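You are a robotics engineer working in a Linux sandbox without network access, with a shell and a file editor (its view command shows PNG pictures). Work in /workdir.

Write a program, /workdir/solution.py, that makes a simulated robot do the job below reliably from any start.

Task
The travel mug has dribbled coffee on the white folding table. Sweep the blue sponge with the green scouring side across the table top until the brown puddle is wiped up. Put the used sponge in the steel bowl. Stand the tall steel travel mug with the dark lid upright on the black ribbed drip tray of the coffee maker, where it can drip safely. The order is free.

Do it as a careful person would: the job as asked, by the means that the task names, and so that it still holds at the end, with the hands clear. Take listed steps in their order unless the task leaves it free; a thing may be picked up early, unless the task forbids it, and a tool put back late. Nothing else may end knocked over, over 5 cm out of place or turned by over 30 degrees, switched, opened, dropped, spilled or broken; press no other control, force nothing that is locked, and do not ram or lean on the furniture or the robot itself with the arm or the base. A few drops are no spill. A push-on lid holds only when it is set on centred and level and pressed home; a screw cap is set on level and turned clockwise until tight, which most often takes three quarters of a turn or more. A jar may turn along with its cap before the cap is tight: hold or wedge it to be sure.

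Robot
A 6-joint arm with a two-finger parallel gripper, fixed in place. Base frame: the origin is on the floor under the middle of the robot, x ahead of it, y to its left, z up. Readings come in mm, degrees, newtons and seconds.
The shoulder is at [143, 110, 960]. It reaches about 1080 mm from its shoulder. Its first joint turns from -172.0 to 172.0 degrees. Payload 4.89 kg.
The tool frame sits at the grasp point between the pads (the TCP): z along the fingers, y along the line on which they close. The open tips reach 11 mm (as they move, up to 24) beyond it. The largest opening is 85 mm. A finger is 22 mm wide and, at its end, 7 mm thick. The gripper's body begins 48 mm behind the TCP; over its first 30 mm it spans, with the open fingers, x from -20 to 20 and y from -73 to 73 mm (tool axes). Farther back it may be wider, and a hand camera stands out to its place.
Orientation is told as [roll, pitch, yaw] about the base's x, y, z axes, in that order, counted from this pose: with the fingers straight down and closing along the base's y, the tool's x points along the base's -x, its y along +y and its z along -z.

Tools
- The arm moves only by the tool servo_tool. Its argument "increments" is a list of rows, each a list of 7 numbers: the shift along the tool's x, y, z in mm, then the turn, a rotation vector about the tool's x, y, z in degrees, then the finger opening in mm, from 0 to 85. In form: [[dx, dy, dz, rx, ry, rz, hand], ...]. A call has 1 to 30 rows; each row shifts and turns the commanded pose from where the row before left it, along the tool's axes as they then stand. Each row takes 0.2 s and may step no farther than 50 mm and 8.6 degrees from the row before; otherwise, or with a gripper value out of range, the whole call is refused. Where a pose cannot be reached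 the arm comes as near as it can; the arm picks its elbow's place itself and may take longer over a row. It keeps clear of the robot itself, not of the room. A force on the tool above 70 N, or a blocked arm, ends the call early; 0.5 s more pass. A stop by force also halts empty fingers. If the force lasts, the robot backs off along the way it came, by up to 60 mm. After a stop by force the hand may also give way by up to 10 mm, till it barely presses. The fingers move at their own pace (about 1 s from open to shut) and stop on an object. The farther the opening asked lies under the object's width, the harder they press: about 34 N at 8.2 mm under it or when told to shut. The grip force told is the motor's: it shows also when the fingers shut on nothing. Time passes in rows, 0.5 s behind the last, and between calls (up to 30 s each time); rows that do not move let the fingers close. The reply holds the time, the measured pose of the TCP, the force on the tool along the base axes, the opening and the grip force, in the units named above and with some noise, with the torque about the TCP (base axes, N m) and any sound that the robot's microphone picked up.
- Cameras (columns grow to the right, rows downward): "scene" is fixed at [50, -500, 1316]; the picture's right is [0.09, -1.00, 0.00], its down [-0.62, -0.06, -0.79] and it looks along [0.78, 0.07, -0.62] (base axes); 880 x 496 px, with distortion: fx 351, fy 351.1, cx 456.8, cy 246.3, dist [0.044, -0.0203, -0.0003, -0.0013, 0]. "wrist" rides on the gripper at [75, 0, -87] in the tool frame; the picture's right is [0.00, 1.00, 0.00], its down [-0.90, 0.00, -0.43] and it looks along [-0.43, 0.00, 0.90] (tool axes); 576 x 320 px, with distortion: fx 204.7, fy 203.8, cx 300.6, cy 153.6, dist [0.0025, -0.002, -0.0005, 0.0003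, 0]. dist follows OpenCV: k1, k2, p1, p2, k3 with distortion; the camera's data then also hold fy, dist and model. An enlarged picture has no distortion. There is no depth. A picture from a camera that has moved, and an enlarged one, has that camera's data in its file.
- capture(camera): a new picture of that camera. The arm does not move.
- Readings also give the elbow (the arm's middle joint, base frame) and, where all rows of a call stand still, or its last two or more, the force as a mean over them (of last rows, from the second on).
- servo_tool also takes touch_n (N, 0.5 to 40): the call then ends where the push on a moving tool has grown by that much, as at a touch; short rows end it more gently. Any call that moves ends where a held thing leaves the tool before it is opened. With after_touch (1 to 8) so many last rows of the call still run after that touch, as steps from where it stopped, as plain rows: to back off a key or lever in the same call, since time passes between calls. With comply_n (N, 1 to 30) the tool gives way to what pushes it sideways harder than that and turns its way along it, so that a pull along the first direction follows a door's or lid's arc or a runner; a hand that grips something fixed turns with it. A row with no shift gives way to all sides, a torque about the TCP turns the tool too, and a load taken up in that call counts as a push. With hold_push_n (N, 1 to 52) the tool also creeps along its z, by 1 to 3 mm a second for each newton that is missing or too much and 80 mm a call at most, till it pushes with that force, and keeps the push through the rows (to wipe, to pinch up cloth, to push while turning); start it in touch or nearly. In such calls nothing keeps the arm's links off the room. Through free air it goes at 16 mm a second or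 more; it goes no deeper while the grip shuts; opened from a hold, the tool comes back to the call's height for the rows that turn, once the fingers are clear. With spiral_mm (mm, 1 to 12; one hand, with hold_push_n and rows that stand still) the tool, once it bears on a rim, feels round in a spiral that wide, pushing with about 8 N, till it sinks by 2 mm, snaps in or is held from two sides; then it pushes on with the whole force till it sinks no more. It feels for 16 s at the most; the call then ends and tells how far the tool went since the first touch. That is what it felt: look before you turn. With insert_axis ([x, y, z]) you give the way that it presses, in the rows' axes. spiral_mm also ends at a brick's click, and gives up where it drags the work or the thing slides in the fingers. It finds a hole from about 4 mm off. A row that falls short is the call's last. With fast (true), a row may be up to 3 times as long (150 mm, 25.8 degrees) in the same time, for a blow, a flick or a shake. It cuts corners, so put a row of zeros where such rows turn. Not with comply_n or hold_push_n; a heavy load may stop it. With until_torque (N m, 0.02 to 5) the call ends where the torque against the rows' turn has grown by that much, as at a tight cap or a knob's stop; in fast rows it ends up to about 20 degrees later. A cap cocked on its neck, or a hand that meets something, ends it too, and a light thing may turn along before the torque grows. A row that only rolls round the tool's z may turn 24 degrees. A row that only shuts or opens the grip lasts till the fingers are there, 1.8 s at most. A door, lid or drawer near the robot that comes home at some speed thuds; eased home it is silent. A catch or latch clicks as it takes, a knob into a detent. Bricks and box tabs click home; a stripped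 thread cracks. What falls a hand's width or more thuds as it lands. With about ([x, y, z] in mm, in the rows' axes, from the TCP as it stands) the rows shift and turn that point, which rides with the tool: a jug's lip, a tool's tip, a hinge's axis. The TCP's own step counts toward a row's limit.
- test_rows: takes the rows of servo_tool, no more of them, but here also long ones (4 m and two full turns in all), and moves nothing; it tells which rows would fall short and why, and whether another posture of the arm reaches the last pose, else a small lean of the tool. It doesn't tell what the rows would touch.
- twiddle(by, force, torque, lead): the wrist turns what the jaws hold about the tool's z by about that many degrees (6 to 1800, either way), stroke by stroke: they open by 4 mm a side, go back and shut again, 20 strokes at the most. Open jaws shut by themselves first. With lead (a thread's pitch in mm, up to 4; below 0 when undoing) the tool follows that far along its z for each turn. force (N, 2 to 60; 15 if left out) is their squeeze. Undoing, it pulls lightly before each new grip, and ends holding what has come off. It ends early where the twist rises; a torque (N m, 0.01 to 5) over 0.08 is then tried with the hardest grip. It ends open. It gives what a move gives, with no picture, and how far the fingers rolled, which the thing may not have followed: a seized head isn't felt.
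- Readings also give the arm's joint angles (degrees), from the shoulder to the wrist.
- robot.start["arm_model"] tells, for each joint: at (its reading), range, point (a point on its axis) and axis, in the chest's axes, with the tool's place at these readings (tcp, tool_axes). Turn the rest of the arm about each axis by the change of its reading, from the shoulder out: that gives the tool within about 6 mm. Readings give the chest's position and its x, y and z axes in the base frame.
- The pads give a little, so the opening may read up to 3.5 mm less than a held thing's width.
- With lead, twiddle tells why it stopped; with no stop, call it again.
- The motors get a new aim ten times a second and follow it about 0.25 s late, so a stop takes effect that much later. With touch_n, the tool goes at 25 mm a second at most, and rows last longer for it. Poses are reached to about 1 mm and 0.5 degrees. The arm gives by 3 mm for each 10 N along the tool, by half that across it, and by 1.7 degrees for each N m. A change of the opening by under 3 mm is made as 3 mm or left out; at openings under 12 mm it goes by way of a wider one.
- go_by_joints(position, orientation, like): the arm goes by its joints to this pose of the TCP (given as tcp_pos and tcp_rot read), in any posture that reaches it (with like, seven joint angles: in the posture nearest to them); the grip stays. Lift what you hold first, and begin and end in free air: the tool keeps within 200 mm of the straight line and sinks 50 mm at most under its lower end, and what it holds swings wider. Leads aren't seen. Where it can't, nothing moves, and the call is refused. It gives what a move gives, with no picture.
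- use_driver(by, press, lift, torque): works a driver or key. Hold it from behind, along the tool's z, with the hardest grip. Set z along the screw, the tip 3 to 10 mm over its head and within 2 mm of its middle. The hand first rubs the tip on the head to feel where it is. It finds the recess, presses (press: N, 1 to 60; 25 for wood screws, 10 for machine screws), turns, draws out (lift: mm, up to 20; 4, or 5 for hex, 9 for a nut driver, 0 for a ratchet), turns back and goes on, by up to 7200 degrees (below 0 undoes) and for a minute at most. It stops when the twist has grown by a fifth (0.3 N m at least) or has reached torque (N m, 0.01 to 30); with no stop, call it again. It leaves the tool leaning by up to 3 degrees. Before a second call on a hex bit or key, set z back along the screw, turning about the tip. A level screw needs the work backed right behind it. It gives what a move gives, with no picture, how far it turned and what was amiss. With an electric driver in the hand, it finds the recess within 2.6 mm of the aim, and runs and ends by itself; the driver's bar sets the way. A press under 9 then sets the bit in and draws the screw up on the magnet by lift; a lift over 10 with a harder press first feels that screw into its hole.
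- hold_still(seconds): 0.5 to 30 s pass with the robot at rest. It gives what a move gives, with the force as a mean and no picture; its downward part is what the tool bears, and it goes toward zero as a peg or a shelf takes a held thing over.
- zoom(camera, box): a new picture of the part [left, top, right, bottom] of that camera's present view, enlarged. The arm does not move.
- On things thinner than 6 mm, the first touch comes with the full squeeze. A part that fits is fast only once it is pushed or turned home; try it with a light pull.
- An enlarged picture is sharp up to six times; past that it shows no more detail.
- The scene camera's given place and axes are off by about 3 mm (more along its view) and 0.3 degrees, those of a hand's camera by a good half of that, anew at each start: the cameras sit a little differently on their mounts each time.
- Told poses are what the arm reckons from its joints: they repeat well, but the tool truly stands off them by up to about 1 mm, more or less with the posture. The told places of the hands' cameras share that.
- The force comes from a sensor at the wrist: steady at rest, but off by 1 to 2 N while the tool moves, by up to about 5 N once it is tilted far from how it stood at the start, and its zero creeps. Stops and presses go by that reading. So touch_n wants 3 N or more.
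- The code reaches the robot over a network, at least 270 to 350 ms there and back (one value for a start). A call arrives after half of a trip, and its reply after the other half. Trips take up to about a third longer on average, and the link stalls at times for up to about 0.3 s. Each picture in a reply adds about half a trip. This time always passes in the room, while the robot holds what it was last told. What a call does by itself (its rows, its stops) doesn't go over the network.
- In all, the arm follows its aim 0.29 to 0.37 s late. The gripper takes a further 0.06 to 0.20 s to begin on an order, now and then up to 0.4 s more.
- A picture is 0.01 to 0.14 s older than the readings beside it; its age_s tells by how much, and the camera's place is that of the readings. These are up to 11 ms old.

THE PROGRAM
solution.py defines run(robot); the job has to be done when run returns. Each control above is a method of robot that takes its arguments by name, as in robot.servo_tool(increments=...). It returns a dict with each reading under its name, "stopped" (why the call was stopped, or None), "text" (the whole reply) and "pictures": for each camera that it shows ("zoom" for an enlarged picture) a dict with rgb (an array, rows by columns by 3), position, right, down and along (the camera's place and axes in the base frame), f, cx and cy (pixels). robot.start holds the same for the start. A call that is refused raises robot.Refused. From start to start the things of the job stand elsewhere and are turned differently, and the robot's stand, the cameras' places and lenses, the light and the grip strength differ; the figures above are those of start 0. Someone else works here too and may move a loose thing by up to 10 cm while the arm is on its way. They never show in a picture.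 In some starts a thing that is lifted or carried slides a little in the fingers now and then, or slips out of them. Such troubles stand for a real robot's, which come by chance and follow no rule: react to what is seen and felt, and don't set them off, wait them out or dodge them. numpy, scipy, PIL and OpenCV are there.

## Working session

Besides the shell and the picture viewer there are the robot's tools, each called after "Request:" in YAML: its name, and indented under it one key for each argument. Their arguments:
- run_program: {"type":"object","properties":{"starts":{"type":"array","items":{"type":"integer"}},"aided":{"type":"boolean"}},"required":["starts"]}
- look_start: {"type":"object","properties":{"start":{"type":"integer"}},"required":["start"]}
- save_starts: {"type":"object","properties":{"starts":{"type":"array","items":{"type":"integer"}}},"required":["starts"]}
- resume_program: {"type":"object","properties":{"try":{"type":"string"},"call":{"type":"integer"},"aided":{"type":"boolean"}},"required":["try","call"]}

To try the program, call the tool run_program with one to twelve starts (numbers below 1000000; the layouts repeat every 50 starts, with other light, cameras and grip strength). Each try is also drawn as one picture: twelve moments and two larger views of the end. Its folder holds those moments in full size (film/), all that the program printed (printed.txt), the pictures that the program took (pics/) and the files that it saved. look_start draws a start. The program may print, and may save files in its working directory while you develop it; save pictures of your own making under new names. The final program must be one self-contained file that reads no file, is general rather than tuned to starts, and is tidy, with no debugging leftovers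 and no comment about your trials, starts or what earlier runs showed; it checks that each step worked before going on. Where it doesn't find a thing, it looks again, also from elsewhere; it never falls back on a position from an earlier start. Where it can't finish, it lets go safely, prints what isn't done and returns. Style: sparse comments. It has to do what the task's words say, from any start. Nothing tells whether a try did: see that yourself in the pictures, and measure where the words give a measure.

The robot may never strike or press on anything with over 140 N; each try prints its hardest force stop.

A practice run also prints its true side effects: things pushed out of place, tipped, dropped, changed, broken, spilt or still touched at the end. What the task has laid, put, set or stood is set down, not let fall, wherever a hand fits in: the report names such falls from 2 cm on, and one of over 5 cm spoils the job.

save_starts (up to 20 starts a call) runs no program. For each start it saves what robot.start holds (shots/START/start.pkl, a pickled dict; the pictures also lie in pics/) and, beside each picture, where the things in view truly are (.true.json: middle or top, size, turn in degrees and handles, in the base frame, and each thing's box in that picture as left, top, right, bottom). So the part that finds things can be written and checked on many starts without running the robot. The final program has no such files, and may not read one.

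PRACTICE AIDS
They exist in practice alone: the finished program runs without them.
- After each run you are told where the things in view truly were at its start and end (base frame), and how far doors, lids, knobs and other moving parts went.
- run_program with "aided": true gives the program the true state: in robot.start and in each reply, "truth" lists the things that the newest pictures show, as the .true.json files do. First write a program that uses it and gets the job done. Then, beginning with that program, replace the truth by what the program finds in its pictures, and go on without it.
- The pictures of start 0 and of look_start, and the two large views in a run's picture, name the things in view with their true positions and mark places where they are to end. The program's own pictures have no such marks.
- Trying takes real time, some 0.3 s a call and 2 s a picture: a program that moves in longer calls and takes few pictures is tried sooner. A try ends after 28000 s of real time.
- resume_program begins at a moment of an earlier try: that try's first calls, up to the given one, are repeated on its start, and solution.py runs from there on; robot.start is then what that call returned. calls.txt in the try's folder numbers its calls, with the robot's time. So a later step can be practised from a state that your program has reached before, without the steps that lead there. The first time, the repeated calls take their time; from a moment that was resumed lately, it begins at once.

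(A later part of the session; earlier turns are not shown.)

```bash
cd /workdir; cat src/c_hand.py
```

```text
# ---------------------------------------------------------------- moving

class Trouble(Exception):
    """A step did not go as it should."""


class NoWay(Trouble):
    """The arm cannot get there; it has not moved."""


class NotFound(Trouble):
    """A thing does not show from any of the lookouts."""


class Arm:
    """The arm's kinematics, to tell which poses it reaches."""

    def __init__(self, start):
        model, chest = start["arm_model"], np.array(start["chest position"], float)
        self.at, self.range, self.axes = (np.array(model[k], float) for k in ("at", "range", "axis"))
        self.points, self.tcp = model["point"] + chest, model["tcp"] + chest
        self.tool = np.array(model["tool_axes"], float).T

    def solve(self, pos, rot, angles):
        """Joint angles for this pose in the posture of these angles, or None."""
        angles, posture = np.array(angles, float), np.sign(angles[5])
        for _ in range(60):
            turn, shift, points, axes = np.eye(3), np.zeros(3), [], []
            for point, axis, angle in zip(self.points, self.axes, np.radians(angles - self.at)):
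                points.append(turn @ point + shift)
                axes.append(turn @ axis)
                turn = turn @ cv2.Rodrigues(axis * angle)[0]
                shift = points[-1] - turn @ point
            tcp = turn @ self.tcp + shift
            error = np.r_[pos - tcp, 300 * Rotation.from_matrix(rot @ (turn @ self.tool).T).as_rotvec()]
            if np.linalg.norm(error) < 0.3:
                joints = np.r_[angles[:6], wrap(angles[6])]
                margin = np.minimum(joints - self.range[:, 0], self.range[:, 1] - joints) - (4, 4, -9, 14, 4, 4, 4)
                return angles if margin.min() > 0 and posture * angles[5] > 12 else None
            jacobian = np.vstack([np.cross(axes, tcp - np.array(points)).T, 300 * np.array(axes).T])
            step = jacobian.T @ np.linalg.solve(jacobian @ jacobian.T + 100 * np.eye(6), error)
            angles += np.degrees(step * min(1, 0.3 / np.abs(step).max()))
        return None


class Hand:
    """The gripper with its camera. A pose is (position, axes) of the tool."""

    def __init__(self, robot):
        self.robot, self.arm = robot, Arm(robot.start)
        self.grip, self.balance = OPEN, None
        self.note(robot.start)
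        self.pose = self.pos, self.rot
        self.mount = self.rot.T @ (robot.start["pictures"]["wrist"]["position"] - self.pos)

    def note(self, reply):
        self.pos = np.array(reply["tcp_pos"], float)
        self.rot = Rotation.from_euler("xyz", reply["tcp_rot"], degrees=True).as_matrix() @ DOWN
        self.angles = np.array(reply["joint angles"], float)
        self.force = np.array(reply["wrist_force"], float)
        self.gap, self.squeeze = reply["finger_gap"], reply["gripper_force"]
        return reply

    @property
    def flipped(self):
        return self.angles[5] < 0

    def look(self, box=None):
        self.note(self.robot.hold_still(seconds=0.5))
        if box is None:
            picture = self.robot.capture(camera="wrist")["pictures"]["wrist"]
        else:
            picture = self.robot.zoom(camera="wrist", box=box)["pictures"]["zoom"]
        view = View(picture, self.pos, self.rot, self.gap, self.mount, self.balance)
        self.pose, self.balance = (self.pos, self.rot), view.balance
        return view

    def steps(self, poses, stride):
        """Small steps from here through these poses, or None where the arm cannot follow."""
        (pos, rot), angles, steps = self.pose, self.angles, []
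        for goal, turned in poses:
            swing = Rotation.align_vectors([turned[:, 2]], [rot[:, 2]])[0]
            twist = Rotation.from_matrix((swing.as_matrix() @ rot).T @ turned).as_rotvec(degrees=True)[2]
            angles = self.arm.solve(goal, turned, angles + np.r_[np.zeros(6), twist])
            if angles is None:
                return None
            # Roll the way round that keeps the last joint off its stop.
            twist += wrap(angles[6]) - angles[6]
            angles[6] = wrap(angles[6])
            count = max(np.linalg.norm(goal - pos) / stride, np.hypot(np.degrees(swing.magnitude()), twist) / 8)
            for t in np.linspace(0, 1, int(count) + 2)[1:]:
                roll = Rotation.from_euler("z", t * twist, degrees=True).as_matrix()
                steps.append((pos + t * (goal - pos), cv2.Rodrigues(t * swing.as_rotvec())[0] @ rot @ roll))
            pos, rot = goal, turned
        return steps

    def rows(self, steps):
        return [[*map(float, a.T @ (q - p)), *map(float, Rotation.from_matrix(a.T @ b).as_rotvec(degrees=True)),
                 float(self.grip)] for (p, a), (q, b) in zip([self.pose] + steps, steps)]

    def reaches(self, steps):
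        """Whether the robot lets the arm follow these steps."""
        if not steps:
            return False
        some = steps[::-1 - len(steps) // 30][::-1]
        return "would fall short" not in self.robot.test_rows(increments=self.rows(some))

    def move(self, *poses, stride=40, rest=1, touch=None):
        """Goes through these poses. With touch (N) it stops at a touch and tells whether there was one."""
        steps = self.steps(poses, stride)
        if steps is None:
            raise NoWay("a pose is out of reach")
        steps += [steps[-1] if steps else self.pose] * rest
        rows = self.rows(steps)
        for i in range(0, len(rows), 30):
            options = {"touch_n": touch} if touch else {}
            stopped = self.note(self.robot.servo_tool(increments=rows[i:i + 30], **options))["stopped"]
            if stopped:
                self.pose = self.pos, self.rot
                if touch and "force" in stopped:
                    return True
                raise Trouble(stopped)
        self.pose = steps[-1]
        if np.linalg.norm(self.pos - self.pose[0]) > 10 or np.abs(self.rot - self.pose[1]).max() > 0.07:
            self.pose = self.pos, self.rot
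            raise Trouble("the arm fell short of a pose")
        return False

    def shift_by(self, shift, **how):
        return self.move((self.pose[0] + shift, self.pose[1]), **how)

        self.grip = opening
        self.move(rest=4)

    def change_posture(self, pos, rot, flipped):
        like = [bearing(pos) - 12, 0, 0, 105, *((20, -90) if flipped else (100, 90)), 0]
        angles = self.arm.solve(pos, rot, like)
        rpy = Rotation.from_matrix(rot @ DOWN).as_euler("xyz", degrees=True)
        self.note(self.robot.go_by_joints(position=pos.tolist(), orientation=rpy.tolist(), like=angles.tolist()))
        self.pose = self.pos, self.rot
        if self.flipped != flipped:
            raise Trouble("the wrist did not turn over")
```

```bash
cd /workdir; cat src/d_job.py
```

```text
# ---------------------------------------------------------------- the job

# Places to look from: a turn about the robot's base, and the dip of the fingers.
FAN = [(turn, 86) for turn in (0, 24, -24, 48, -48, 72, -72)]
LOOKOUTS = ((10, 82), (-12, 86), (-36, 74), (-28, 104), (2, 102), (-22, 62), (28, 74), (-52, 72), (0, 62))
ZOOMS = ([144, 70, 432, 230], [0, 70, 288, 230], [288, 70, 576, 230])
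CARRIED = {None: [], "sponge": [(x, 0, 20, 27) for x in (-22, 0, 22)], "mug": [(x, 0, 0, 43) for x in (70, 25, -20)]}
# The mug nearly fills the open fingers. They enter at its neck and go down to the straight belly,
# where it neither squeezes out nor hangs by its push-on lid. They dip to keep the wrist off the table.
NECK, WAIST, BELLY, MUG_DIP = 119, 102, 53, 5
FEEL_TURNS = (0, 12, -12)


class Job:
    def __init__(self, robot):
        self.hand = Hand(robot)
        self.table = self.puddle = self.sponge = self.bowl = self.mug = self.tray = None
        self.heading = bearing(self.hand.pos)
        self.held = self.rest = None
        self.lookouts, self.troubled = deque(LOOKOUTS), False

    # -- keeping clear

    def room(self, pos, rot, gap=None, ignore=None):
        """The least distance from the hand, with what it holds, to the things that stand about."""
        spheres = np.vstack([hand_spheres(gap or max(self.hand.grip, self.hand.gap)), *CARRIED[self.held]])
        centres, gaps = pos + spheres[:, :3] @ rot.T, [np.full(len(spheres), 999.0)]
        for name, radius, height in (("bowl", BOWL_RADIUS + 2, BOWL_HEIGHT), ("mug", MUG_RADIUS, MUG_HEIGHT)):
            foot = getattr(self, name)
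            if foot is not None and name not in (ignore, self.held):
                out, up = np.linalg.norm((centres - foot)[:, :2], axis=1), centres[:, 2] - foot[2] - height
                gaps.append(box_distance(np.c_[out - radius, up]))
                if name == "bowl":
                    gaps[-1] = np.maximum(gaps[-1], np.hypot(out, up) - radius - 6)
        if self.tray is not None:
            axes = np.array([toward(self.tray.heading), toward(self.tray.heading + 90), UP])
            local = (centres - at_height(self.tray.centre, self.table)) @ axes.T
            gaps += [box_distance(np.maximum(low - local, local - high)) for low, high in MACHINE]
        return (np.min(gaps, 0) - spheres[:, 3]).min()

    def roomiest(self, options, enough=25, gap=None, target=None):
        """Of these (drawback, poses) options, the poses that are in reach and leave the most room."""
        def merit(option):
            return min(enough, *(self.room(*pose, gap, target) for pose in option[1])) - option[0]

        for _, poses in sorted(options, key=merit, reverse=True):
            if self.hand.steps(poses, 1000):
                return poses
        # A thing that seems out of reach may have been mistaken, so it is looked for anew.
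        if target:
            setattr(self, target, None)
        raise NoWay(f"no way to reach the {target or 'puddle'}")

    def travel(self, pos, rot):
        """Goes to a pose, backward or upward round what is in the way."""
        start, turned = self.hand.pose
        wanted = min(20, self.room(start, turned) - 1, self.room(pos, rot) - 1)
        back = -toward(bearing(start + pos))
        routes = [[(pos, rot)]]
        for up, away in sorted(product((0, 60, 130, 220), (0, 70, 140, 220)), key=lambda d: 2 * d[0] + d[1])[1:]:
            first, last = (start + up * UP + away * back, turned), (pos + up * UP + away * back, rot)
            routes += [[*via, (pos, rot)] for via in ([first], [last], [first, last])]
        for route in routes:
            steps = self.hand.steps(route, 15)
            if steps and all(self.room(*step) >= wanted for step in steps) and self.hand.reaches(steps):
                return self.hand.move(*route, stride={None: 40, "sponge": 30, "mug": 20}[self.held])
        raise NoWay("no clear way")

    def posture(self, flipped):
        """Turns the wrist over: flipped, it holds the fingers level with the camera above them."""
        if self.hand.flipped != flipped:
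            heading = self.heading - 12
            poses = {False: (530 * toward(heading) + 1090 * UP, aim(heading - 5, 90)),
                     True: (620 * toward(heading) + 1070 * UP, aim(heading - 2, 10, True))}
            self.travel(*poses[not flipped])
            self.hand.change_posture(*poses[flipped], flipped)

    # -- looking round

    def visit(self, turn, dip):
        """Goes to a lookout and tells whether there was a way."""
        heading = self.heading + turn
        rot = aim(heading, dip - 48, True) if self.hand.flipped else aim(heading, dip)
        try:
            self.travel(550 * toward(heading) + 1090 * UP, rot)
        except NoWay:
            return False
        return True

    def face_puddle(self):
        """Looks to either side till the puddle shows, round which the other things stand."""
        views = []
        for lookout in FAN:
            if self.visit(*lookout):
                views.append(self.hand.look())
                self.hand.balance = None
                puddle = find_puddle(views)
                if puddle is not None:
                    self.heading = bearing(puddle.mean(0))
                    return
        raise NotFound("not found: puddle")

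    def survey(self, *wanted):
        """Looks from one place after another till it knows where the wanted things are."""
        hand, views = self.hand, []
        if self.table is None:
            self.face_puddle()
        for lookout in self.lookouts:
            if all(getattr(self, name) is not None for name in wanted):
                return
            if not self.visit(*lookout):
                continue
            views.append(hand.look())
            if self.table is None and (len(views) < 3 or not self.measure_table(views)):
                continue
            for view in reversed(views):
                if self.sponge is None and "sponge" in wanted:
                    self.sponge = find_sponge(view, self.table)
            middle = at_height(700 * toward(self.heading - 9), self.table)
            for name, outline in (("bowl", bowl_outline), ("mug", mug_outline)):
                if getattr(self, name) is None and name in wanted:
                    setattr(self, name, find_standing(views[-3:], outline, middle, 550, 0.33))
            for box in ZOOMS:
                if self.tray is None and "tray" in wanted:
                    self.tray = find_tray(hand.look(box), self.table)
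        missing = [name for name in wanted if getattr(self, name) is None]
        if missing:
            raise NotFound("not found: " + ", ".join(missing))

    def measure_table(self, views):
        self.hand.mount = self.hand.mount + camera_shift(views)
        for view in views:
            view.mount = self.hand.mount
        self.puddle = find_puddle(views)
        if self.puddle is not None:
            self.table = self.puddle[0, 2] - 1.5
        return self.table is not None

    def look_round(self):
        self.survey("table", "sponge", "bowl", "mug", "tray")

    # -- holding

    def still_held(self):
        return self.held is not None and self.hand.squeeze > 1.5

    def check_held(self):
        if not self.still_held():
            raise Trouble(f"the {self.held} is not in the fingers")

    def let_go(self):
        """Opens the fingers and draws them out from among the things."""
        hand, was_held, self.held = self.hand, self.held, None
        hand.set_grip(OPEN)
        if was_held == "sponge":
            self.sponge = None
        elif was_held == "mug":
            self.mug = at_height(hand.pos, self.table)
            hand.shift_by(34 * UP - 12 * hand.rot[:, 2], stride=6, rest=0)
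        if self.table is not None and hand.pos[2] < self.table + 220:
            for distance in (100, 60):
                out = hand.pose[0] - distance * hand.rot[:, 2], hand.pose[1]
                if hand.reaches(hand.steps([out], 15)):
                    return hand.move(out, stride=15)

    def put_down(self):
        """Lowers what is held onto its place of rest, or else straight down, and lets go."""
        hand = self.hand
        if self.rest:
            self.travel(at_height(self.rest[0], min(hand.pos[2], self.table + 200)), self.rest[1])
        lowest = self.table + (BELLY - 10 if self.held == "mug" else 26)
        hand.shift_by((lowest - hand.pos[2]) * UP, stride=3, touch=3)
        self.let_go()

    def recover(self, keep=None):
        """After trouble: frees the hand, unless it still holds the thing to keep."""
        self.hand.move(rest=2)
        if not self.still_held():
            self.let_go()
        elif self.held != keep:
            self.put_down()

    # -- the sponge

    def sponge_grasp(self, opening):
        foot, heading, size = self.sponge
        grasp = foot + max(33, size[2] - 15) * UP
        options = []
        for side, lean, slide in product((0, 180), (0, -8, 8, -15, 15), (0, -12, 12)):
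            rot = aim(heading + side, 90) @ Rotation.from_euler("x", lean, degrees=True).as_matrix()
            pos = grasp + slide * rot[:, 0]
            drawback = 0.4 * abs(lean) + 0.3 * abs(slide) + 2 * (toward(heading + side) @ foot < 0)
            options.append((drawback, [(pos - d * rot[:, 2], rot) for d in (70, 35, 0)]))
        return self.roomiest(options, 12, opening, "sponge")[::2]

    def take_sponge(self):
        hand = self.hand
        self.posture(False)
        for _ in range(5):
            self.survey("sponge")
            expected = self.sponge
            hover, _ = self.sponge_grasp(expected.size[1] + 16)
            self.travel(*hover)
            self.sponge = find_sponge(hand.look(), self.table)
            if (self.sponge and apart(self.sponge.foot, expected.foot) < 12
                    and abs(wrap(2 * (self.sponge.heading - expected.heading))) < 24):
                break
        else:
            raise Trouble("the sponge does not keep its place")
        width = self.sponge.size[1]
        hover, grasp = self.sponge_grasp(width + 16)
        hand.grip = width + 16
        self.travel(*hover)
        if hand.move(grasp, stride=5, touch=5):
            raise Trouble("a finger met something on the way down to the sponge")
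        hand.set_grip(0.7 * width)
        self.held, self.rest = "sponge", grasp
        hand.move(hover, stride=15)
        self.check_held()

    def inspect(self):
        """Looks down on the puddle's place for stains, and for where the bowl stands now."""
        middle = self.puddle.mean(0)
        options = []
        for heading in range(0, 360, 15):
            rot = aim(heading, 90, True)
            drawback = 10 * abs(rot[:, 0] @ unit(self.bowl - middle)) - rot[:, 0] @ self.hand.rot[:, 0]
            options.append((drawback, [(middle - 68 * rot[:, 0] + 240 * UP, rot)]))
        self.travel(*self.roomiest(options)[0])
        view = self.hand.look()
        bowl = find_standing([view], bowl_outline, at_height(self.bowl, self.table), 120, 0.3)
        self.bowl = self.bowl if bowl is None else bowl
        return find_stains(self.hand.look([140, 0, 460, 178]), self.puddle)

    def sweep(self, points):
        """Sweeps the sponge to and fro across these points, broadside on."""
        hand, options = self.hand, []
        z = self.rest[0][2]
        for heading in range(0, 360, 15):
            rot = aim(heading, 90, True)
            x, y = (points @ rot[:, :2]).T
            spread = max(8, np.ptp(x) / 2 - 20)
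            lanes = (x.min() + x.max()) / 2 + np.linspace(-spread, spread, 2 + int(spread // 12))
            ends = [y.min() - 25, y.max() + 25]
            corners = [(lane, end) for i, lane in enumerate([*lanes, lanes.mean()]) for end in ends[::(-1) ** i]]
            drawback = -2 * rot[:, 0] @ hand.rot[:, 0]
            path = [c for a, b in zip(corners, corners[1:]) for c in np.linspace(a, b, 3)[:2]] + corners[-1:]
            options.append((drawback, [(at_height(rot[:, :2] @ c, z), rot) for c in path]))
        path = self.roomiest(options, 35)
        start, rot = path[0]
        self.travel(start + 35 * UP, rot)
        hand.move((start - 7 * UP, rot), stride=3, touch=4)
        self.check_held()
        pressed = max(hand.pos[2] - 6, z - 7)
        hand.move(*[(at_height(pos, pressed), rot) for pos, _ in path], stride=20)
        hand.shift_by(50 * UP, stride=20)
        self.check_held()

    def wipe(self):
        """Sweeps till no brown shows, and twice at least, for a film too faint to show."""
        self.survey("table", "bowl")
        if not self.held:
            self.take_sponge()
        for sweeps in range(6):
            stains = self.inspect()
            if sweeps >= 2 and not len(stains):
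                return
            self.sweep(np.vstack([self.puddle, stains]))
        raise Trouble("stains remain")

    def bowl_approach(self):
        """Poses short of the bowl, over it and in it; a far bowl needs slanted fingers, at its near side."""
        options = []
        for dip, turn, nearer in product(range(85, 44, -5), (-30, -45, 15, 30), (0, 11, 22)):
            heading = bearing(self.bowl) + turn
            rim = self.bowl + BOWL_HEIGHT * UP - nearer * toward(heading)
            rot = aim(heading, dip, True)
            short = rim - 95 * toward(heading) + 110 * UP
            poses = [(short, rot)] + [(rim + d * rot[:, 2], rot) for d in (-70, 10, 50)]
            options.append((0.5 * (85 - dip) + 0.1 * abs(turn + 30) + 3 * nearer, poses))
        return self.roomiest(options, target="bowl")

    def bowl_stays(self):
        expected = self.bowl
        self.bowl = find_standing([self.hand.look()], bowl_outline, at_height(expected, self.table), 120, 0.24)
        return self.bowl is not None and apart(self.bowl, expected) < 15

    def stow_sponge(self):
        hand = self.hand
        self.survey("table", "bowl")
        if not self.held:
            self.travel(*self.bowl_approach()[0])
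            if self.sponge_in_bowl():
                return
            self.take_sponge()
        for _ in range(6):
            self.survey("bowl")
            self.travel(*self.bowl_approach()[0])
            if self.bowl_stays():
                self.travel(*self.bowl_approach()[1])
                if self.bowl_stays():
                    break
        else:
            raise Trouble("the bowl does not keep its place")
        short, over, inside, bottom = self.bowl_approach()
        self.check_held()
        hand.move(over, inside, stride=15)
        hand.move(bottom, stride=3, touch=3)
        # Wide open, the fingers would shove the bowl.
        hand.set_grip(min(OPEN, hand.gap + 25))
        self.held = self.sponge = None
        hand.move(over, stride=20)
        hand.grip = OPEN
        hand.move(short, stride=20, rest=3)
        if not self.sponge_in_bowl():
            raise Trouble("the sponge does not show in the bowl")

    def sponge_in_bowl(self):
        view = self.hand.look()
        bowl = find_standing([view], bowl_outline, at_height(self.bowl, self.table), 120, 0.24)
        self.bowl = self.bowl if bowl is None else bowl
        for pixels, _, _ in patches(view, view.spongy > 0.8, 80):
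            middle, area = footprint(view, pixels, self.table + 45)
            if apart(middle, self.bowl) < 55 and 1500 < area < 12000:
                return True
        return False

    # -- the mug

    def near_tray(self, ahead, left, z):
        centre, heading = self.tray
        return at_height(centre + ahead * toward(heading) + left * toward(heading + 90), z)

    def sight_tray(self):
        for left, turn in ((70, -10), (130, -25), (20, 0)):
            self.survey("tray")
            try:
                self.travel(self.near_tray(-160, left, self.table + 230), aim(self.tray.heading + turn, 25, True))
            except NoWay:
                continue
            self.tray = find_tray(self.hand.look([100, 10, 500, 232]), self.table)
            if self.tray:
                return
        raise Trouble("the drip tray does not show from close by")

    def mug_approach(self):
        """Poses to see the mug from, in front of it, and round its neck."""
        neck, options = self.mug + NECK * UP, []
        for turn in range(-60, 61, 10):
            heading = self.tray.heading + turn
            rot = aim(heading, MUG_DIP, True)
            above = (neck - 150 * toward(heading) + 110 * UP, aim(heading, 25, True))
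            poses = [(neck - d * toward(heading), rot) for d in (80, 40, 0)]
            grips = [(self.mug + BELLY * UP, aim(heading + more, MUG_DIP, True)) for more in FEEL_TURNS]
            options.append((0.3 * abs(turn), [above, *poses, *grips]))
        above, front, _, neck, *_ = self.roomiest(options, 12, target="mug")
        return above, front, neck

    def mug_stays(self, leeway):
        """Looks for the mug again; at its expected place a poorer fit will do, as it may lean."""
        expected, views = self.mug, [self.hand.look()]
        self.mug = find_standing(views, mug_outline, expected, 120, 0.3)
        if self.mug is None:
            self.mug = find_standing(views, mug_outline, expected, 12, 0.21)
        return self.mug is not None and apart(self.mug, expected) < leeway

    def narrowest_way(self, heading):
        """The mug is not quite round and could wedge in the open fingers, so they feel its waist first."""
        hand, widths = self.hand, {}
        for turn in FEEL_TURNS:
            hand.move((self.mug + WAIST * UP, aim(heading + turn, MUG_DIP, True)), stride=5)
            hand.set_grip(70)
            widths[turn] = hand.gap + 0.03 * abs(turn)
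            hand.set_grip(OPEN)
        return aim(heading + min(widths, key=widths.get), MUG_DIP, True)

    def take_mug(self):
        hand = self.hand
        for _ in range(6):
            self.survey("mug")
            self.travel(*self.mug_approach()[0])
            if self.mug_stays(25):
                self.travel(*self.mug_approach()[1])
                if self.mug_stays(10):
                    break
        else:
            raise Trouble("the mug does not keep its place")
        _, front, neck = self.mug_approach()
        if hand.move(front, neck, stride=5, touch=5) or not self.mug_stays(6):
            raise Trouble("the mug is not between the fingers")
        rot = self.narrowest_way(bearing(neck[1][:, 2]))
        if hand.move(*[(self.mug + z * UP, rot) for z in (WAIST, BELLY)], stride=4, touch=4):
            raise Trouble("the fingers met something on the way down the mug")
        # No narrower than the lid, which the fingers would flick away if the mug slipped.
        hand.set_grip(2 * LID_RADIUS + 2)
        if hand.squeeze < 12:
            hand.set_grip(2 * LID_RADIUS - 1)
        self.held, self.rest = "mug", None
        hand.shift_by(24 * UP, stride=6)
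        self.mug_hang(14)

    def mug_hang(self, leeway):
        """How far the mug's foot hangs under the tool; it may have slid down by leeway."""
        view = self.hand.look()
        self.check_held()
        level = find_mug_level(view, view.tcp - (BELLY + 15) * UP, 30)
        if level is None or view.tcp[2] - level > BELLY + leeway or self.hand.gap < 2 * MUG_RADIUS - 5:
            raise Trouble("the mug has slid in the fingers")
        return view.tcp[2] - level

    def stand_mug(self):
        hand = self.hand
        self.survey("table")
        self.posture(True)
        self.sight_tray()
        self.take_mug()
        rot, top = aim(self.tray.heading, MUG_DIP, True), self.tray.centre[2]
        self.travel(self.near_tray(-90, 190, hand.pos[2]), rot)
        self.rest = hand.pose
        for leeway in (14, 25):
            z = top + self.mug_hang(leeway) + 14
            beside, over = (at_height(self.rest[0], z), rot), (self.near_tray(-4, 0, z), rot)
            hand.move(beside, stride=20)
        # Sideways, the pads keep the mug upright if it meets an edge.
        if hand.move(over, stride=5, touch=6):
            hand.move(beside, stride=10)
            raise Trouble("the mug met something on the way in")
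        self.check_held()
        foot = at_height(over[0], top)
        if not hand.move((foot + (BELLY - 10) * UP, rot), stride=2, touch=4):
            hand.move(over, beside, stride=10)
            raise Trouble("the mug did not come to rest on the tray")
        self.let_go()
        if find_mug_level(hand.look(), foot, 10) is None:
            self.mug = None
            raise Trouble("the mug does not show upright on the tray")

    # -- the whole

    def persist(self, step, keep=None, patience=8):
        """Tries a step till it works. Between tries the hand is freed of all but the thing to keep."""
        while patience > 0:
            try:
                if self.troubled:
                    self.recover(keep)
                self.troubled = False
                step()
                return True
            except (Trouble, self.hand.robot.Refused) as trouble:
                print("Trouble:", trouble)
                self.troubled = True
                self.lookouts.rotate(-1)
                patience -= 3 if isinstance(trouble, NotFound) else 1
        return False

    def stand_clear(self):
        if not any(self.visit(turn, 62) for turn in (-12, 0, -24, 12)):
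            raise NoWay("no clear way back")


def run(robot):
    job = Job(robot)
    job.persist(job.look_round, patience=3)
    steps = ((job.wipe, "sponge", "the puddle is not wiped up"),
             (job.stow_sponge, "sponge", "the sponge is not in the bowl"),
             (job.stand_mug, None, "the mug is not on the drip tray"),
             (job.stand_clear, None, "the hand is not clear"))
    undone = [text for step, keep, text in steps if not job.persist(step, keep)]
    print("Not done: " + "; ".join(undone) if undone else "Done.")
```

```bash
cd /workdir; cp -r src src_v4; for f in dev/lean1.py dev/lean2.py dev/hang.py dev/data.py dev/debug.py dev/res138.py dev/exp138.py dev/build.sh dev/brief.sh; do echo "=== $f"; cat $f; done; ls runs/032_start138 runs/031_start138 | head -120; nproc
```

```text
=== dev/lean1.py
from hang import *
from functools import partial
def mug_outline(view, feet, axes=np.eye(3)):
    to_eye = (view.eye - feet) @ axes
    front = bearing(to_eye)
    flank = np.degrees(np.arccos(np.clip(LID_RADIUS / np.linalg.norm(to_eye[..., :2], axis=-1), 0, 1)))
    points, along = [], []
    for z, angles in ((MUG_HEIGHT, np.arange(0, 360, 18.0)), (LID_BASE, np.arange(-60, 61, 15.0))):
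        points.append(LID_RADIUS * toward(front + angles) + z * UP)
        along.append(toward(front + angles + 90))
    radius, z = np.array(MUG_FLANK).T[..., None]
    for side in (front - flank, front + flank):
        points.append(radius * toward(side) + z * UP)
        along.append(np.broadcast_to(UP, points[-1].shape))
    band = LID_RADIUS * toward(front + np.array([-35, 0, 35])) + (LID_BASE + 14) * UP
    light = np.clip(view.read(view.grey, feet + band @ axes.T) / 50 - 1.7, 0, 1).mean(-1)
    return feet + np.concatenate(points, -2) @ axes.T, np.concatenate(along, -2) @ axes.T, light
def truth(v):
    ax=unit(v.l-v.c); foot=v.c-80*ax; fwd=toward(bearing(v.tool[:,2]))
    return (v.tcp-foot)@ax, np.degrees(np.arctan2(-ax@fwd,ax[2])), foot, ax
def axes_of(ax): return Rotation.align_vectors([ax],[UP])[0].as_matrix()
if __name__=='__main__':
    V=[v for v in collect() if v.tilt<30 and v.gap>79 and 45<truth(v)[0]<85]; pickle.dump([v.name for v in V],open('/tmp/names.pkl','wb'))
    V.sort(key=lambda v:-v.tilt); ims=[]
    for v in V[:5]+V[-1:]:
        h,t,foot,ax=truth(v); P=mug_outline(v,foot[None,None],axes_of(ax))[0]
        im=draw(v,[P],gam=0.6); cv2.putText(im,f"{v.name} hang {h:.0f} tilt {t:.1f}",(4,300),0,0.45,(0,255,255)); ims.append(im)
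    print(len(V)); sheet(ims,2)
=== dev/lean2.py
from lean1 import *
def find_held_mug(view, hang):
    ahead = toward(bearing(view.tool[:, 2])); side = np.cross(ahead, UP)
    def fit(hangs, tilt, shift=(0, 0), wide=True):
        axes = Rotation.from_rotvec(tilt * side, degrees=True).as_matrix()
        feet = view.tcp + shift[0] * ahead + shift[1] * side - np.multiply.outer(hangs, axes[:, 2])
        return outline_fit([view], partial(mug_outline, axes=axes), feet, wide)
    hangs, tilts = np.arange(hang - 8, hang + 40, 1.0), np.arange(-26, 27, 1.0)
    fits = np.array([fit(hangs, t) for t in tilts])
    i, j = np.unravel_index(fits.argmax(), fits.shape)
    return hangs[j], tilts[i], fits.max(), fits[np.abs(tilts-tilts[i])>4].max()
if __name__=='__main__':
    V=[v for v in collect() if v.tilt<30 and v.gap>79 and 45<truth(v)[0]<85]; R=[]
    t=time.time()
    for v in V: R.append((*truth(v)[:2],*find_held_mug(v,53)))
    R=np.array(R); print((time.time()-t)/len(V)); e=R[:,2:4]-R[:,:2]; print('err pct',np.percentile(e,[0,2,10,50,90,98,100],axis=0).T,'fit',np.percentile(R[:,4],[0,2,10,50])*100)
    for i in np.argsort(-np.abs(e[:,1]))[:10]: print(V[i].name,R[i,:4],R[i,4:]*100)
    for i in np.argsort(-np.abs(R[:,1]))[:10]: print('  ',V[i].name,R[i,:4],R[i,4:]*100)
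=== dev/hang.py
from data import *
def collect(pat='*mug_hang'):
    out=[]
    for d in sorted(glob.glob('/workdir/runs/0*_start*')):
        if not glob.glob(d+'/v_'+pat+'.pkl'): continue
        for tag,v in views(d,pat).items():
            if 'travel mug' in v.T and 'travel mug lid' in v.T:
                c,l=(np.array(v.T[k]['centre'],float) for k in('travel mug','travel mug lid')); v.c,v.l=c,l; v.tilt=v.T['travel mug'].get('tilt',0); v.name=d.split('/')[-1]+'/'+tag; out.append(v)
    return out
if __name__=='__main__':
    V=collect(); print(len(V),np.bincount([int(v.tilt) for v in V]))
    V.sort(key=lambda v:-v.tilt); ims=[]
    for v in V[:7]+V[-2:]:
        im=draw(v); cv2.putText(im,f"{v.name} {v.tilt} {np.round(v.tool.T@(v.c-v.tcp))}",(4,14),0,0.45,(0,255,255)); ims.append(cv2.resize(im,None,fx=.8,fy=.8))
    sheet(ims,3)
=== dev/data.py
import sys,glob,pickle,json,time; sys.path.insert(0,'/workdir/dev')
import numpy as np, cv2
for f in sorted(glob.glob('/workdir/src/[ab]_*.py')): exec(compile(open(f).read(),f,'exec'))
from util import sheet
np.set_printoptions(precision=1,suppress=True,linewidth=200)
def rot_of(rpy): return Rotation.from_euler('xyz',rpy,degrees=True).as_matrix()@DOWN
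def views(d,pat='*'):
    out={}; bal=None; fs=sorted(glob.glob(d+'/v_*.pkl'),key=lambda f:int(f.split('/')[-1].split('_')[1]))
    import fnmatch
    for i,f in enumerate(fs):
        tag=f.split('/')[-1][2:-4]
        if i and not fnmatch.fnmatch(tag,pat): continue
        x=pickle.load(open(f,'rb')); p,T,pos,rot,gap,mount=x[:6]
        v=View(p,np.array(pos),rot_of(rot),gap,mount,bal); bal=v.balance; v.T=T; v.tag=tag; v.gap=gap
        if fnmatch.fnmatch(tag,pat): out[tag]=v
    return out
def draw(v,pts=(),k=1,gam=1,mask=False):
    im=(255*(v.rgb[:,:,::-1].clip(0,255)/255)**gam).astype(np.uint8)
    if mask: im[v.free<0.5,2]=160
    im=cv2.resize(im,None,fx=k,fy=k,interpolation=cv2.INTER_CUBIC)
    for P in pts:
        for q in v.project(np.reshape(P,(-1,3))): cv2.circle(im,tuple(np.int32(np.round(((q+0.5)*k-0.5).clip(-999,9999)))),1,(0,255,255),-1)
    return im
=== dev/debug.py


# ======== dev logging
import pickle as _pk, time as _tm, traceback as _tb
_LOG=open('log.txt','w'); _S={'n':0,'T':{},'last':{}}
import warnings; warnings.simplefilter('ignore')
np.set_printoptions(precision=1,suppress=True,linewidth=200)
def _log(*a): print(*a,file=_LOG,flush=True)
def _r(x):
    if isinstance(x,np.ndarray): return x if x.size<5 else ('pts',len(x),x.mean(0) if len(x) else '')
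    if isinstance(x,tuple): return [_r(y) for y in x]
    if isinstance(x,float): return round(float(x),2)
    return x
_note=Hand.note
def _n(s,r):
    _note(s,r); _S['r']=r; return _tr(s,r)
def _tr(s,r):
    for t in r.get('truth') or []:
        _S['T'][t['name']]=t
        if t['name'] in('sponge','steel bowl','travel mug','travel mug lid'):
            c=np.array(t['centre']); l=_S['last'].get(t['name'])
            if l is None or np.linalg.norm(c-l)>1.5: _log('      ##',t['name'],c,'rel',s.rot.T@(c-s.pos),t.get('tilt',''))
            _S['last'][t['name']]=c
    return r
Hand.note=_n
_look=Hand.look
def _l(s,box=None):
    rb=s.robot
    class P:
        def capture(_,**k): _S['p']=rb.capture(**k); return _S['p']
        def hold_still(_,**k): return rb.hold_still(**k)
        def zoom(_,**k): _S['p']=rb.zoom(**k); return _S['p']
    s.robot=P(); p0=s.pos; v=_look(s,box); s.robot=rb; r=_tr(s,_S['p']); tag=_tb.extract_stack()[-2].name+('Z' if box else '')
    _pk.dump((r['pictures']['zoom' if box else 'wrist'],dict(_S['T']),s.pos,Rotation.from_matrix(s.rot@DOWN).as_euler('xyz',degrees=True),s.gap,s.mount,1),open(f"v_{_S['n']:02d}_{tag}.pkl",'wb'))
    _log('  look',_S['n'],tag,_S['r'].get('mean force'),s.gap); _S['n']+=1; return v
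Hand.look=_l
_move=Hand.move
def _m(s,*p,**k):
    who='/'.join(f.name for f in _tb.extract_stack()[-3:-1]); e=''; res=None
    try: res=_move(s,*p,**k); return res
    except Trouble as t: e='TROUBLE '+str(t); raise
    finally: _log('  move',who,len(p),s.pos,'err',s.pos-p[-1][0] if p else '','q',np.round(s.angles).astype(int),'F',s.force,'gap',s.gap,s.squeeze,'t',_S['r']['time_s'],'TOUCH' if res else '',e)
Hand.move=_m
_climb=climb
def climb(*a):
    r=_climb(*a); _S.setdefault('fits',[]).append(round(float(r[1]),2)); return r
def _wrap(name):
    f=globals()[name]
    def g(*a):
        _S['fits']=[]; t=_tm.process_time(); r=f(*a); fits=_S['fits'][1::2] if name=='find_standing' else sorted(_S['fits'])[::-1][:3]
        _log('   ',name,a[1].__name__ if name=='find_standing' else '',_r(r),fits,round(_tm.process_time()-t,1),'s'); return r
    globals()[name]=g
for _k in('camera_shift','find_puddle','find_stains','find_sponge','find_standing','find_tray','find_mug_level'): _wrap(_k)
_rm=Job.roomiest
def _ro(s,o,enough=25,gap=None,target=None):
    r=_rm(s,o,enough,gap,target); _log('    roomiest',_tb.extract_stack()[-2].name,round(min(s.room(*p,gap,target) for p in r),1),'z',np.round(100*r[-1][1][:,2]),'x',round(float(bearing(r[-1][1][:,0])))); return r
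Job.roomiest=_ro
_print=print
def print(*a,**k):
    _print(*a,**k)
    if 'file' not in k: _print('>>>',*a,file=_LOG,flush=True)
=== dev/res138.py

_AM={'at': [-51.55, 13.13, 0.0, 86.09, 99.24, 90.01, -51.56], 'range': [[-170.0, 170.0], [-95.0, 112.0], [0.0, 0.0], [2.0, 164.0], [-66.0, 273.0], [-170.0, 170.0], [-175.0, 175.0]], 'point': [[60.0, 0.0, 0.0], [168.1, 85.8, 0.0], [168.1, 85.8, 0.0], [125.5, -71.3, 413.9], [366.1, -374.3, 351.1], [465.6, -295.3, 351.1], [527.8, -373.6, 251.1]], 'axis': [[0.0, 0.0, 1.0], [0.7831, 0.6219, 0.0], [0.0, 0.0, 0.0], [0.7831, 0.6219, 0.0], [-0.7831, -0.6219, 0.0], [-0.6219, 0.7831, -0.0003], [0.0001, -0.0004, -1.0]], 'slides': [False, False, False, False, False, False, False], 'tcp': [527.8, -373.7, 109.0], 'tool_axes': [[-1.0, -0.0002, -0.0001], [-0.0002, 1.0, -0.0004], [0.0001, -0.0004, -1.0]]}
class _R:
    def __init__(s,r): s.r=r; s.start={**r.start,'arm_model':_AM,'chest position':[-0.1, -0.1, 960.0],'pictures':r.capture(camera='wrist')['pictures']}
    def __getattr__(s,k): return getattr(s.r,k)
def _job(robot):
    j=Job(_R(robot)); j.hand.mount=np.array([75.86928072869884, 0.2939680105473804, -87.74407197244656]); j.hand.grip=78
    j.table=720.; j.heading=18.; j.tray=Tray(np.array([817.7,-257.5,821.2]),-0.47); j.bowl=np.array([681.,392,720]); j.held='mug'; j.mug=np.array([862.,70,726])
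    return j
=== dev/exp138.py
def mug_hang(j): return j.hand.look()
def run(robot):
    j=_job(robot); h=j.hand
    mug_hang(j)
    h.move((j.near_tray(-140,190,h.pos[2]),aim(j.tray.heading,5,True)),stride=10); mug_hang(j)
    h.move((h.pose[0],aim(j.tray.heading,29,True))); mug_hang(j)
    h.shift_by((j.table+43-h.pos[2])*UP,stride=3,touch=3); mug_hang(j)
    j.let_go(); h.look()
=== dev/build.sh
cd /workdir; if [ "$1" = final ]; then cat src/[a-d]_*.py > solution.py; else cat src/[a-d]_*.py dev/debug.py "$@" > solution.py; fi; python -m py_compile solution.py && wc -l solution.py
=== dev/brief.sh
# brief.sh dir [awk-start-pattern]
awk -v p="${2:-.}" '$0~p{f=1} f' $1/log.txt | grep -v "mug lid" | sed 's/ err \[[^]]*\]//; s/ q \[[^]]*\]//; s/  */ /g; s/array//g' | cut -c1-${3:-170}
runs/031_start138:
calls.txt
film
film.png
log.txt
pics
printed.txt
solution.py
v_00_face_puddle.pkl
v_01_face_puddle.pkl
v_02_face_puddle.pkl
v_03_face_puddle.pkl
v_04_survey.pkl
v_05_survey.pkl
v_06_survey.pkl
v_07_surveyZ.pkl
v_08_take_sponge.pkl
v_09_inspect.pkl
v_100_survey.pkl
v_101_mug_stays.pkl
v_102_mug_stays.pkl
v_103_survey.pkl
v_104_mug_stays.pkl
v_105_mug_stays.pkl
v_106_survey.pkl
v_107_mug_stays.pkl
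v_108_mug_stays.pkl
v_109_sight_trayZ.pkl
v_10_inspectZ.pkl
v_110_survey.pkl
v_111_survey.pkl
v_112_mug_stays.pkl
v_113_mug_stays.pkl
v_114_survey.pkl
v_115_survey.pkl
v_116_mug_stays.pkl
v_117_mug_stays.pkl
v_118_survey.pkl
v_119_survey.pkl
v_11_inspect.pkl
v_120_mug_stays.pkl
v_121_mug_stays.pkl
v_122_survey.pkl
v_123_survey.pkl
v_124_mug_stays.pkl
v_125_mug_stays.pkl
v_126_survey.pkl
v_127_survey.pkl
v_128_mug_stays.pkl
v_129_mug_stays.pkl
v_12_inspectZ.pkl
v_130_survey.pkl
v_131_survey.pkl
v_132_mug_stays.pkl
v_133_mug_stays.pkl
v_134_sight_trayZ.pkl
v_135_survey.pkl
v_136_mug_stays.pkl
v_137_mug_stays.pkl
v_138_survey.pkl
v_139_mug_stays.pkl
v_13_inspect.pkl
v_140_mug_stays.pkl
v_141_survey.pkl
v_142_mug_stays.pkl
v_143_mug_stays.pkl
v_144_survey.pkl
v_145_mug_stays.pkl
v_146_mug_stays.pkl
v_147_survey.pkl
v_148_mug_stays.pkl
v_149_mug_stays.pkl
v_14_inspectZ.pkl
v_150_survey.pkl
v_151_mug_stays.pkl
v_152_mug_stays.pkl
v_15_bowl_stays.pkl
v_16_bowl_stays.pkl
v_17_sponge_in_bowl.pkl
v_18_sight_trayZ.pkl
v_19_mug_stays.pkl
v_20_mug_stays.pkl
v_21_mug_stays.pkl
v_22_mug_hang.pkl
v_23_sight_trayZ.pkl
v_24_mug_stays.pkl
v_25_mug_stays.pkl
v_26_mug_stays.pkl
v_27_mug_hang.pkl
v_28_mug_hang.pkl
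v_29_mug_hang.pkl
v_30_sight_trayZ.pkl
v_31_mug_stays.pkl
v_32_mug_stays.pkl
v_33_mug_stays.pkl
v_34_survey.pkl
v_35_mug_stays.pkl
v_36_mug_stays.pkl
v_37_survey.pkl
v_38_mug_stays.pkl
v_39_mug_stays.pkl
v_40_survey.pkl
v_41_mug_stays.pkl
v_42_mug_stays.pkl
v_43_survey.pkl
v_44_mug_stays.pkl
v_45_mug_stays.pkl
v_46_sight_trayZ.pkl
v_47_survey.pkl
v_48_mug_stays.pkl
v_49_mug_stays.pkl
v_50_survey.pkl
v_51_mug_stays.pkl
v_52_mug_stays.pkl
v_53_survey.pkl
v_54_mug_stays.pkl
v_55_mug_stays.pkl
v_56_survey.pkl
v_57_mug_stays.pkl
v_58_mug_stays.pkl
2
```

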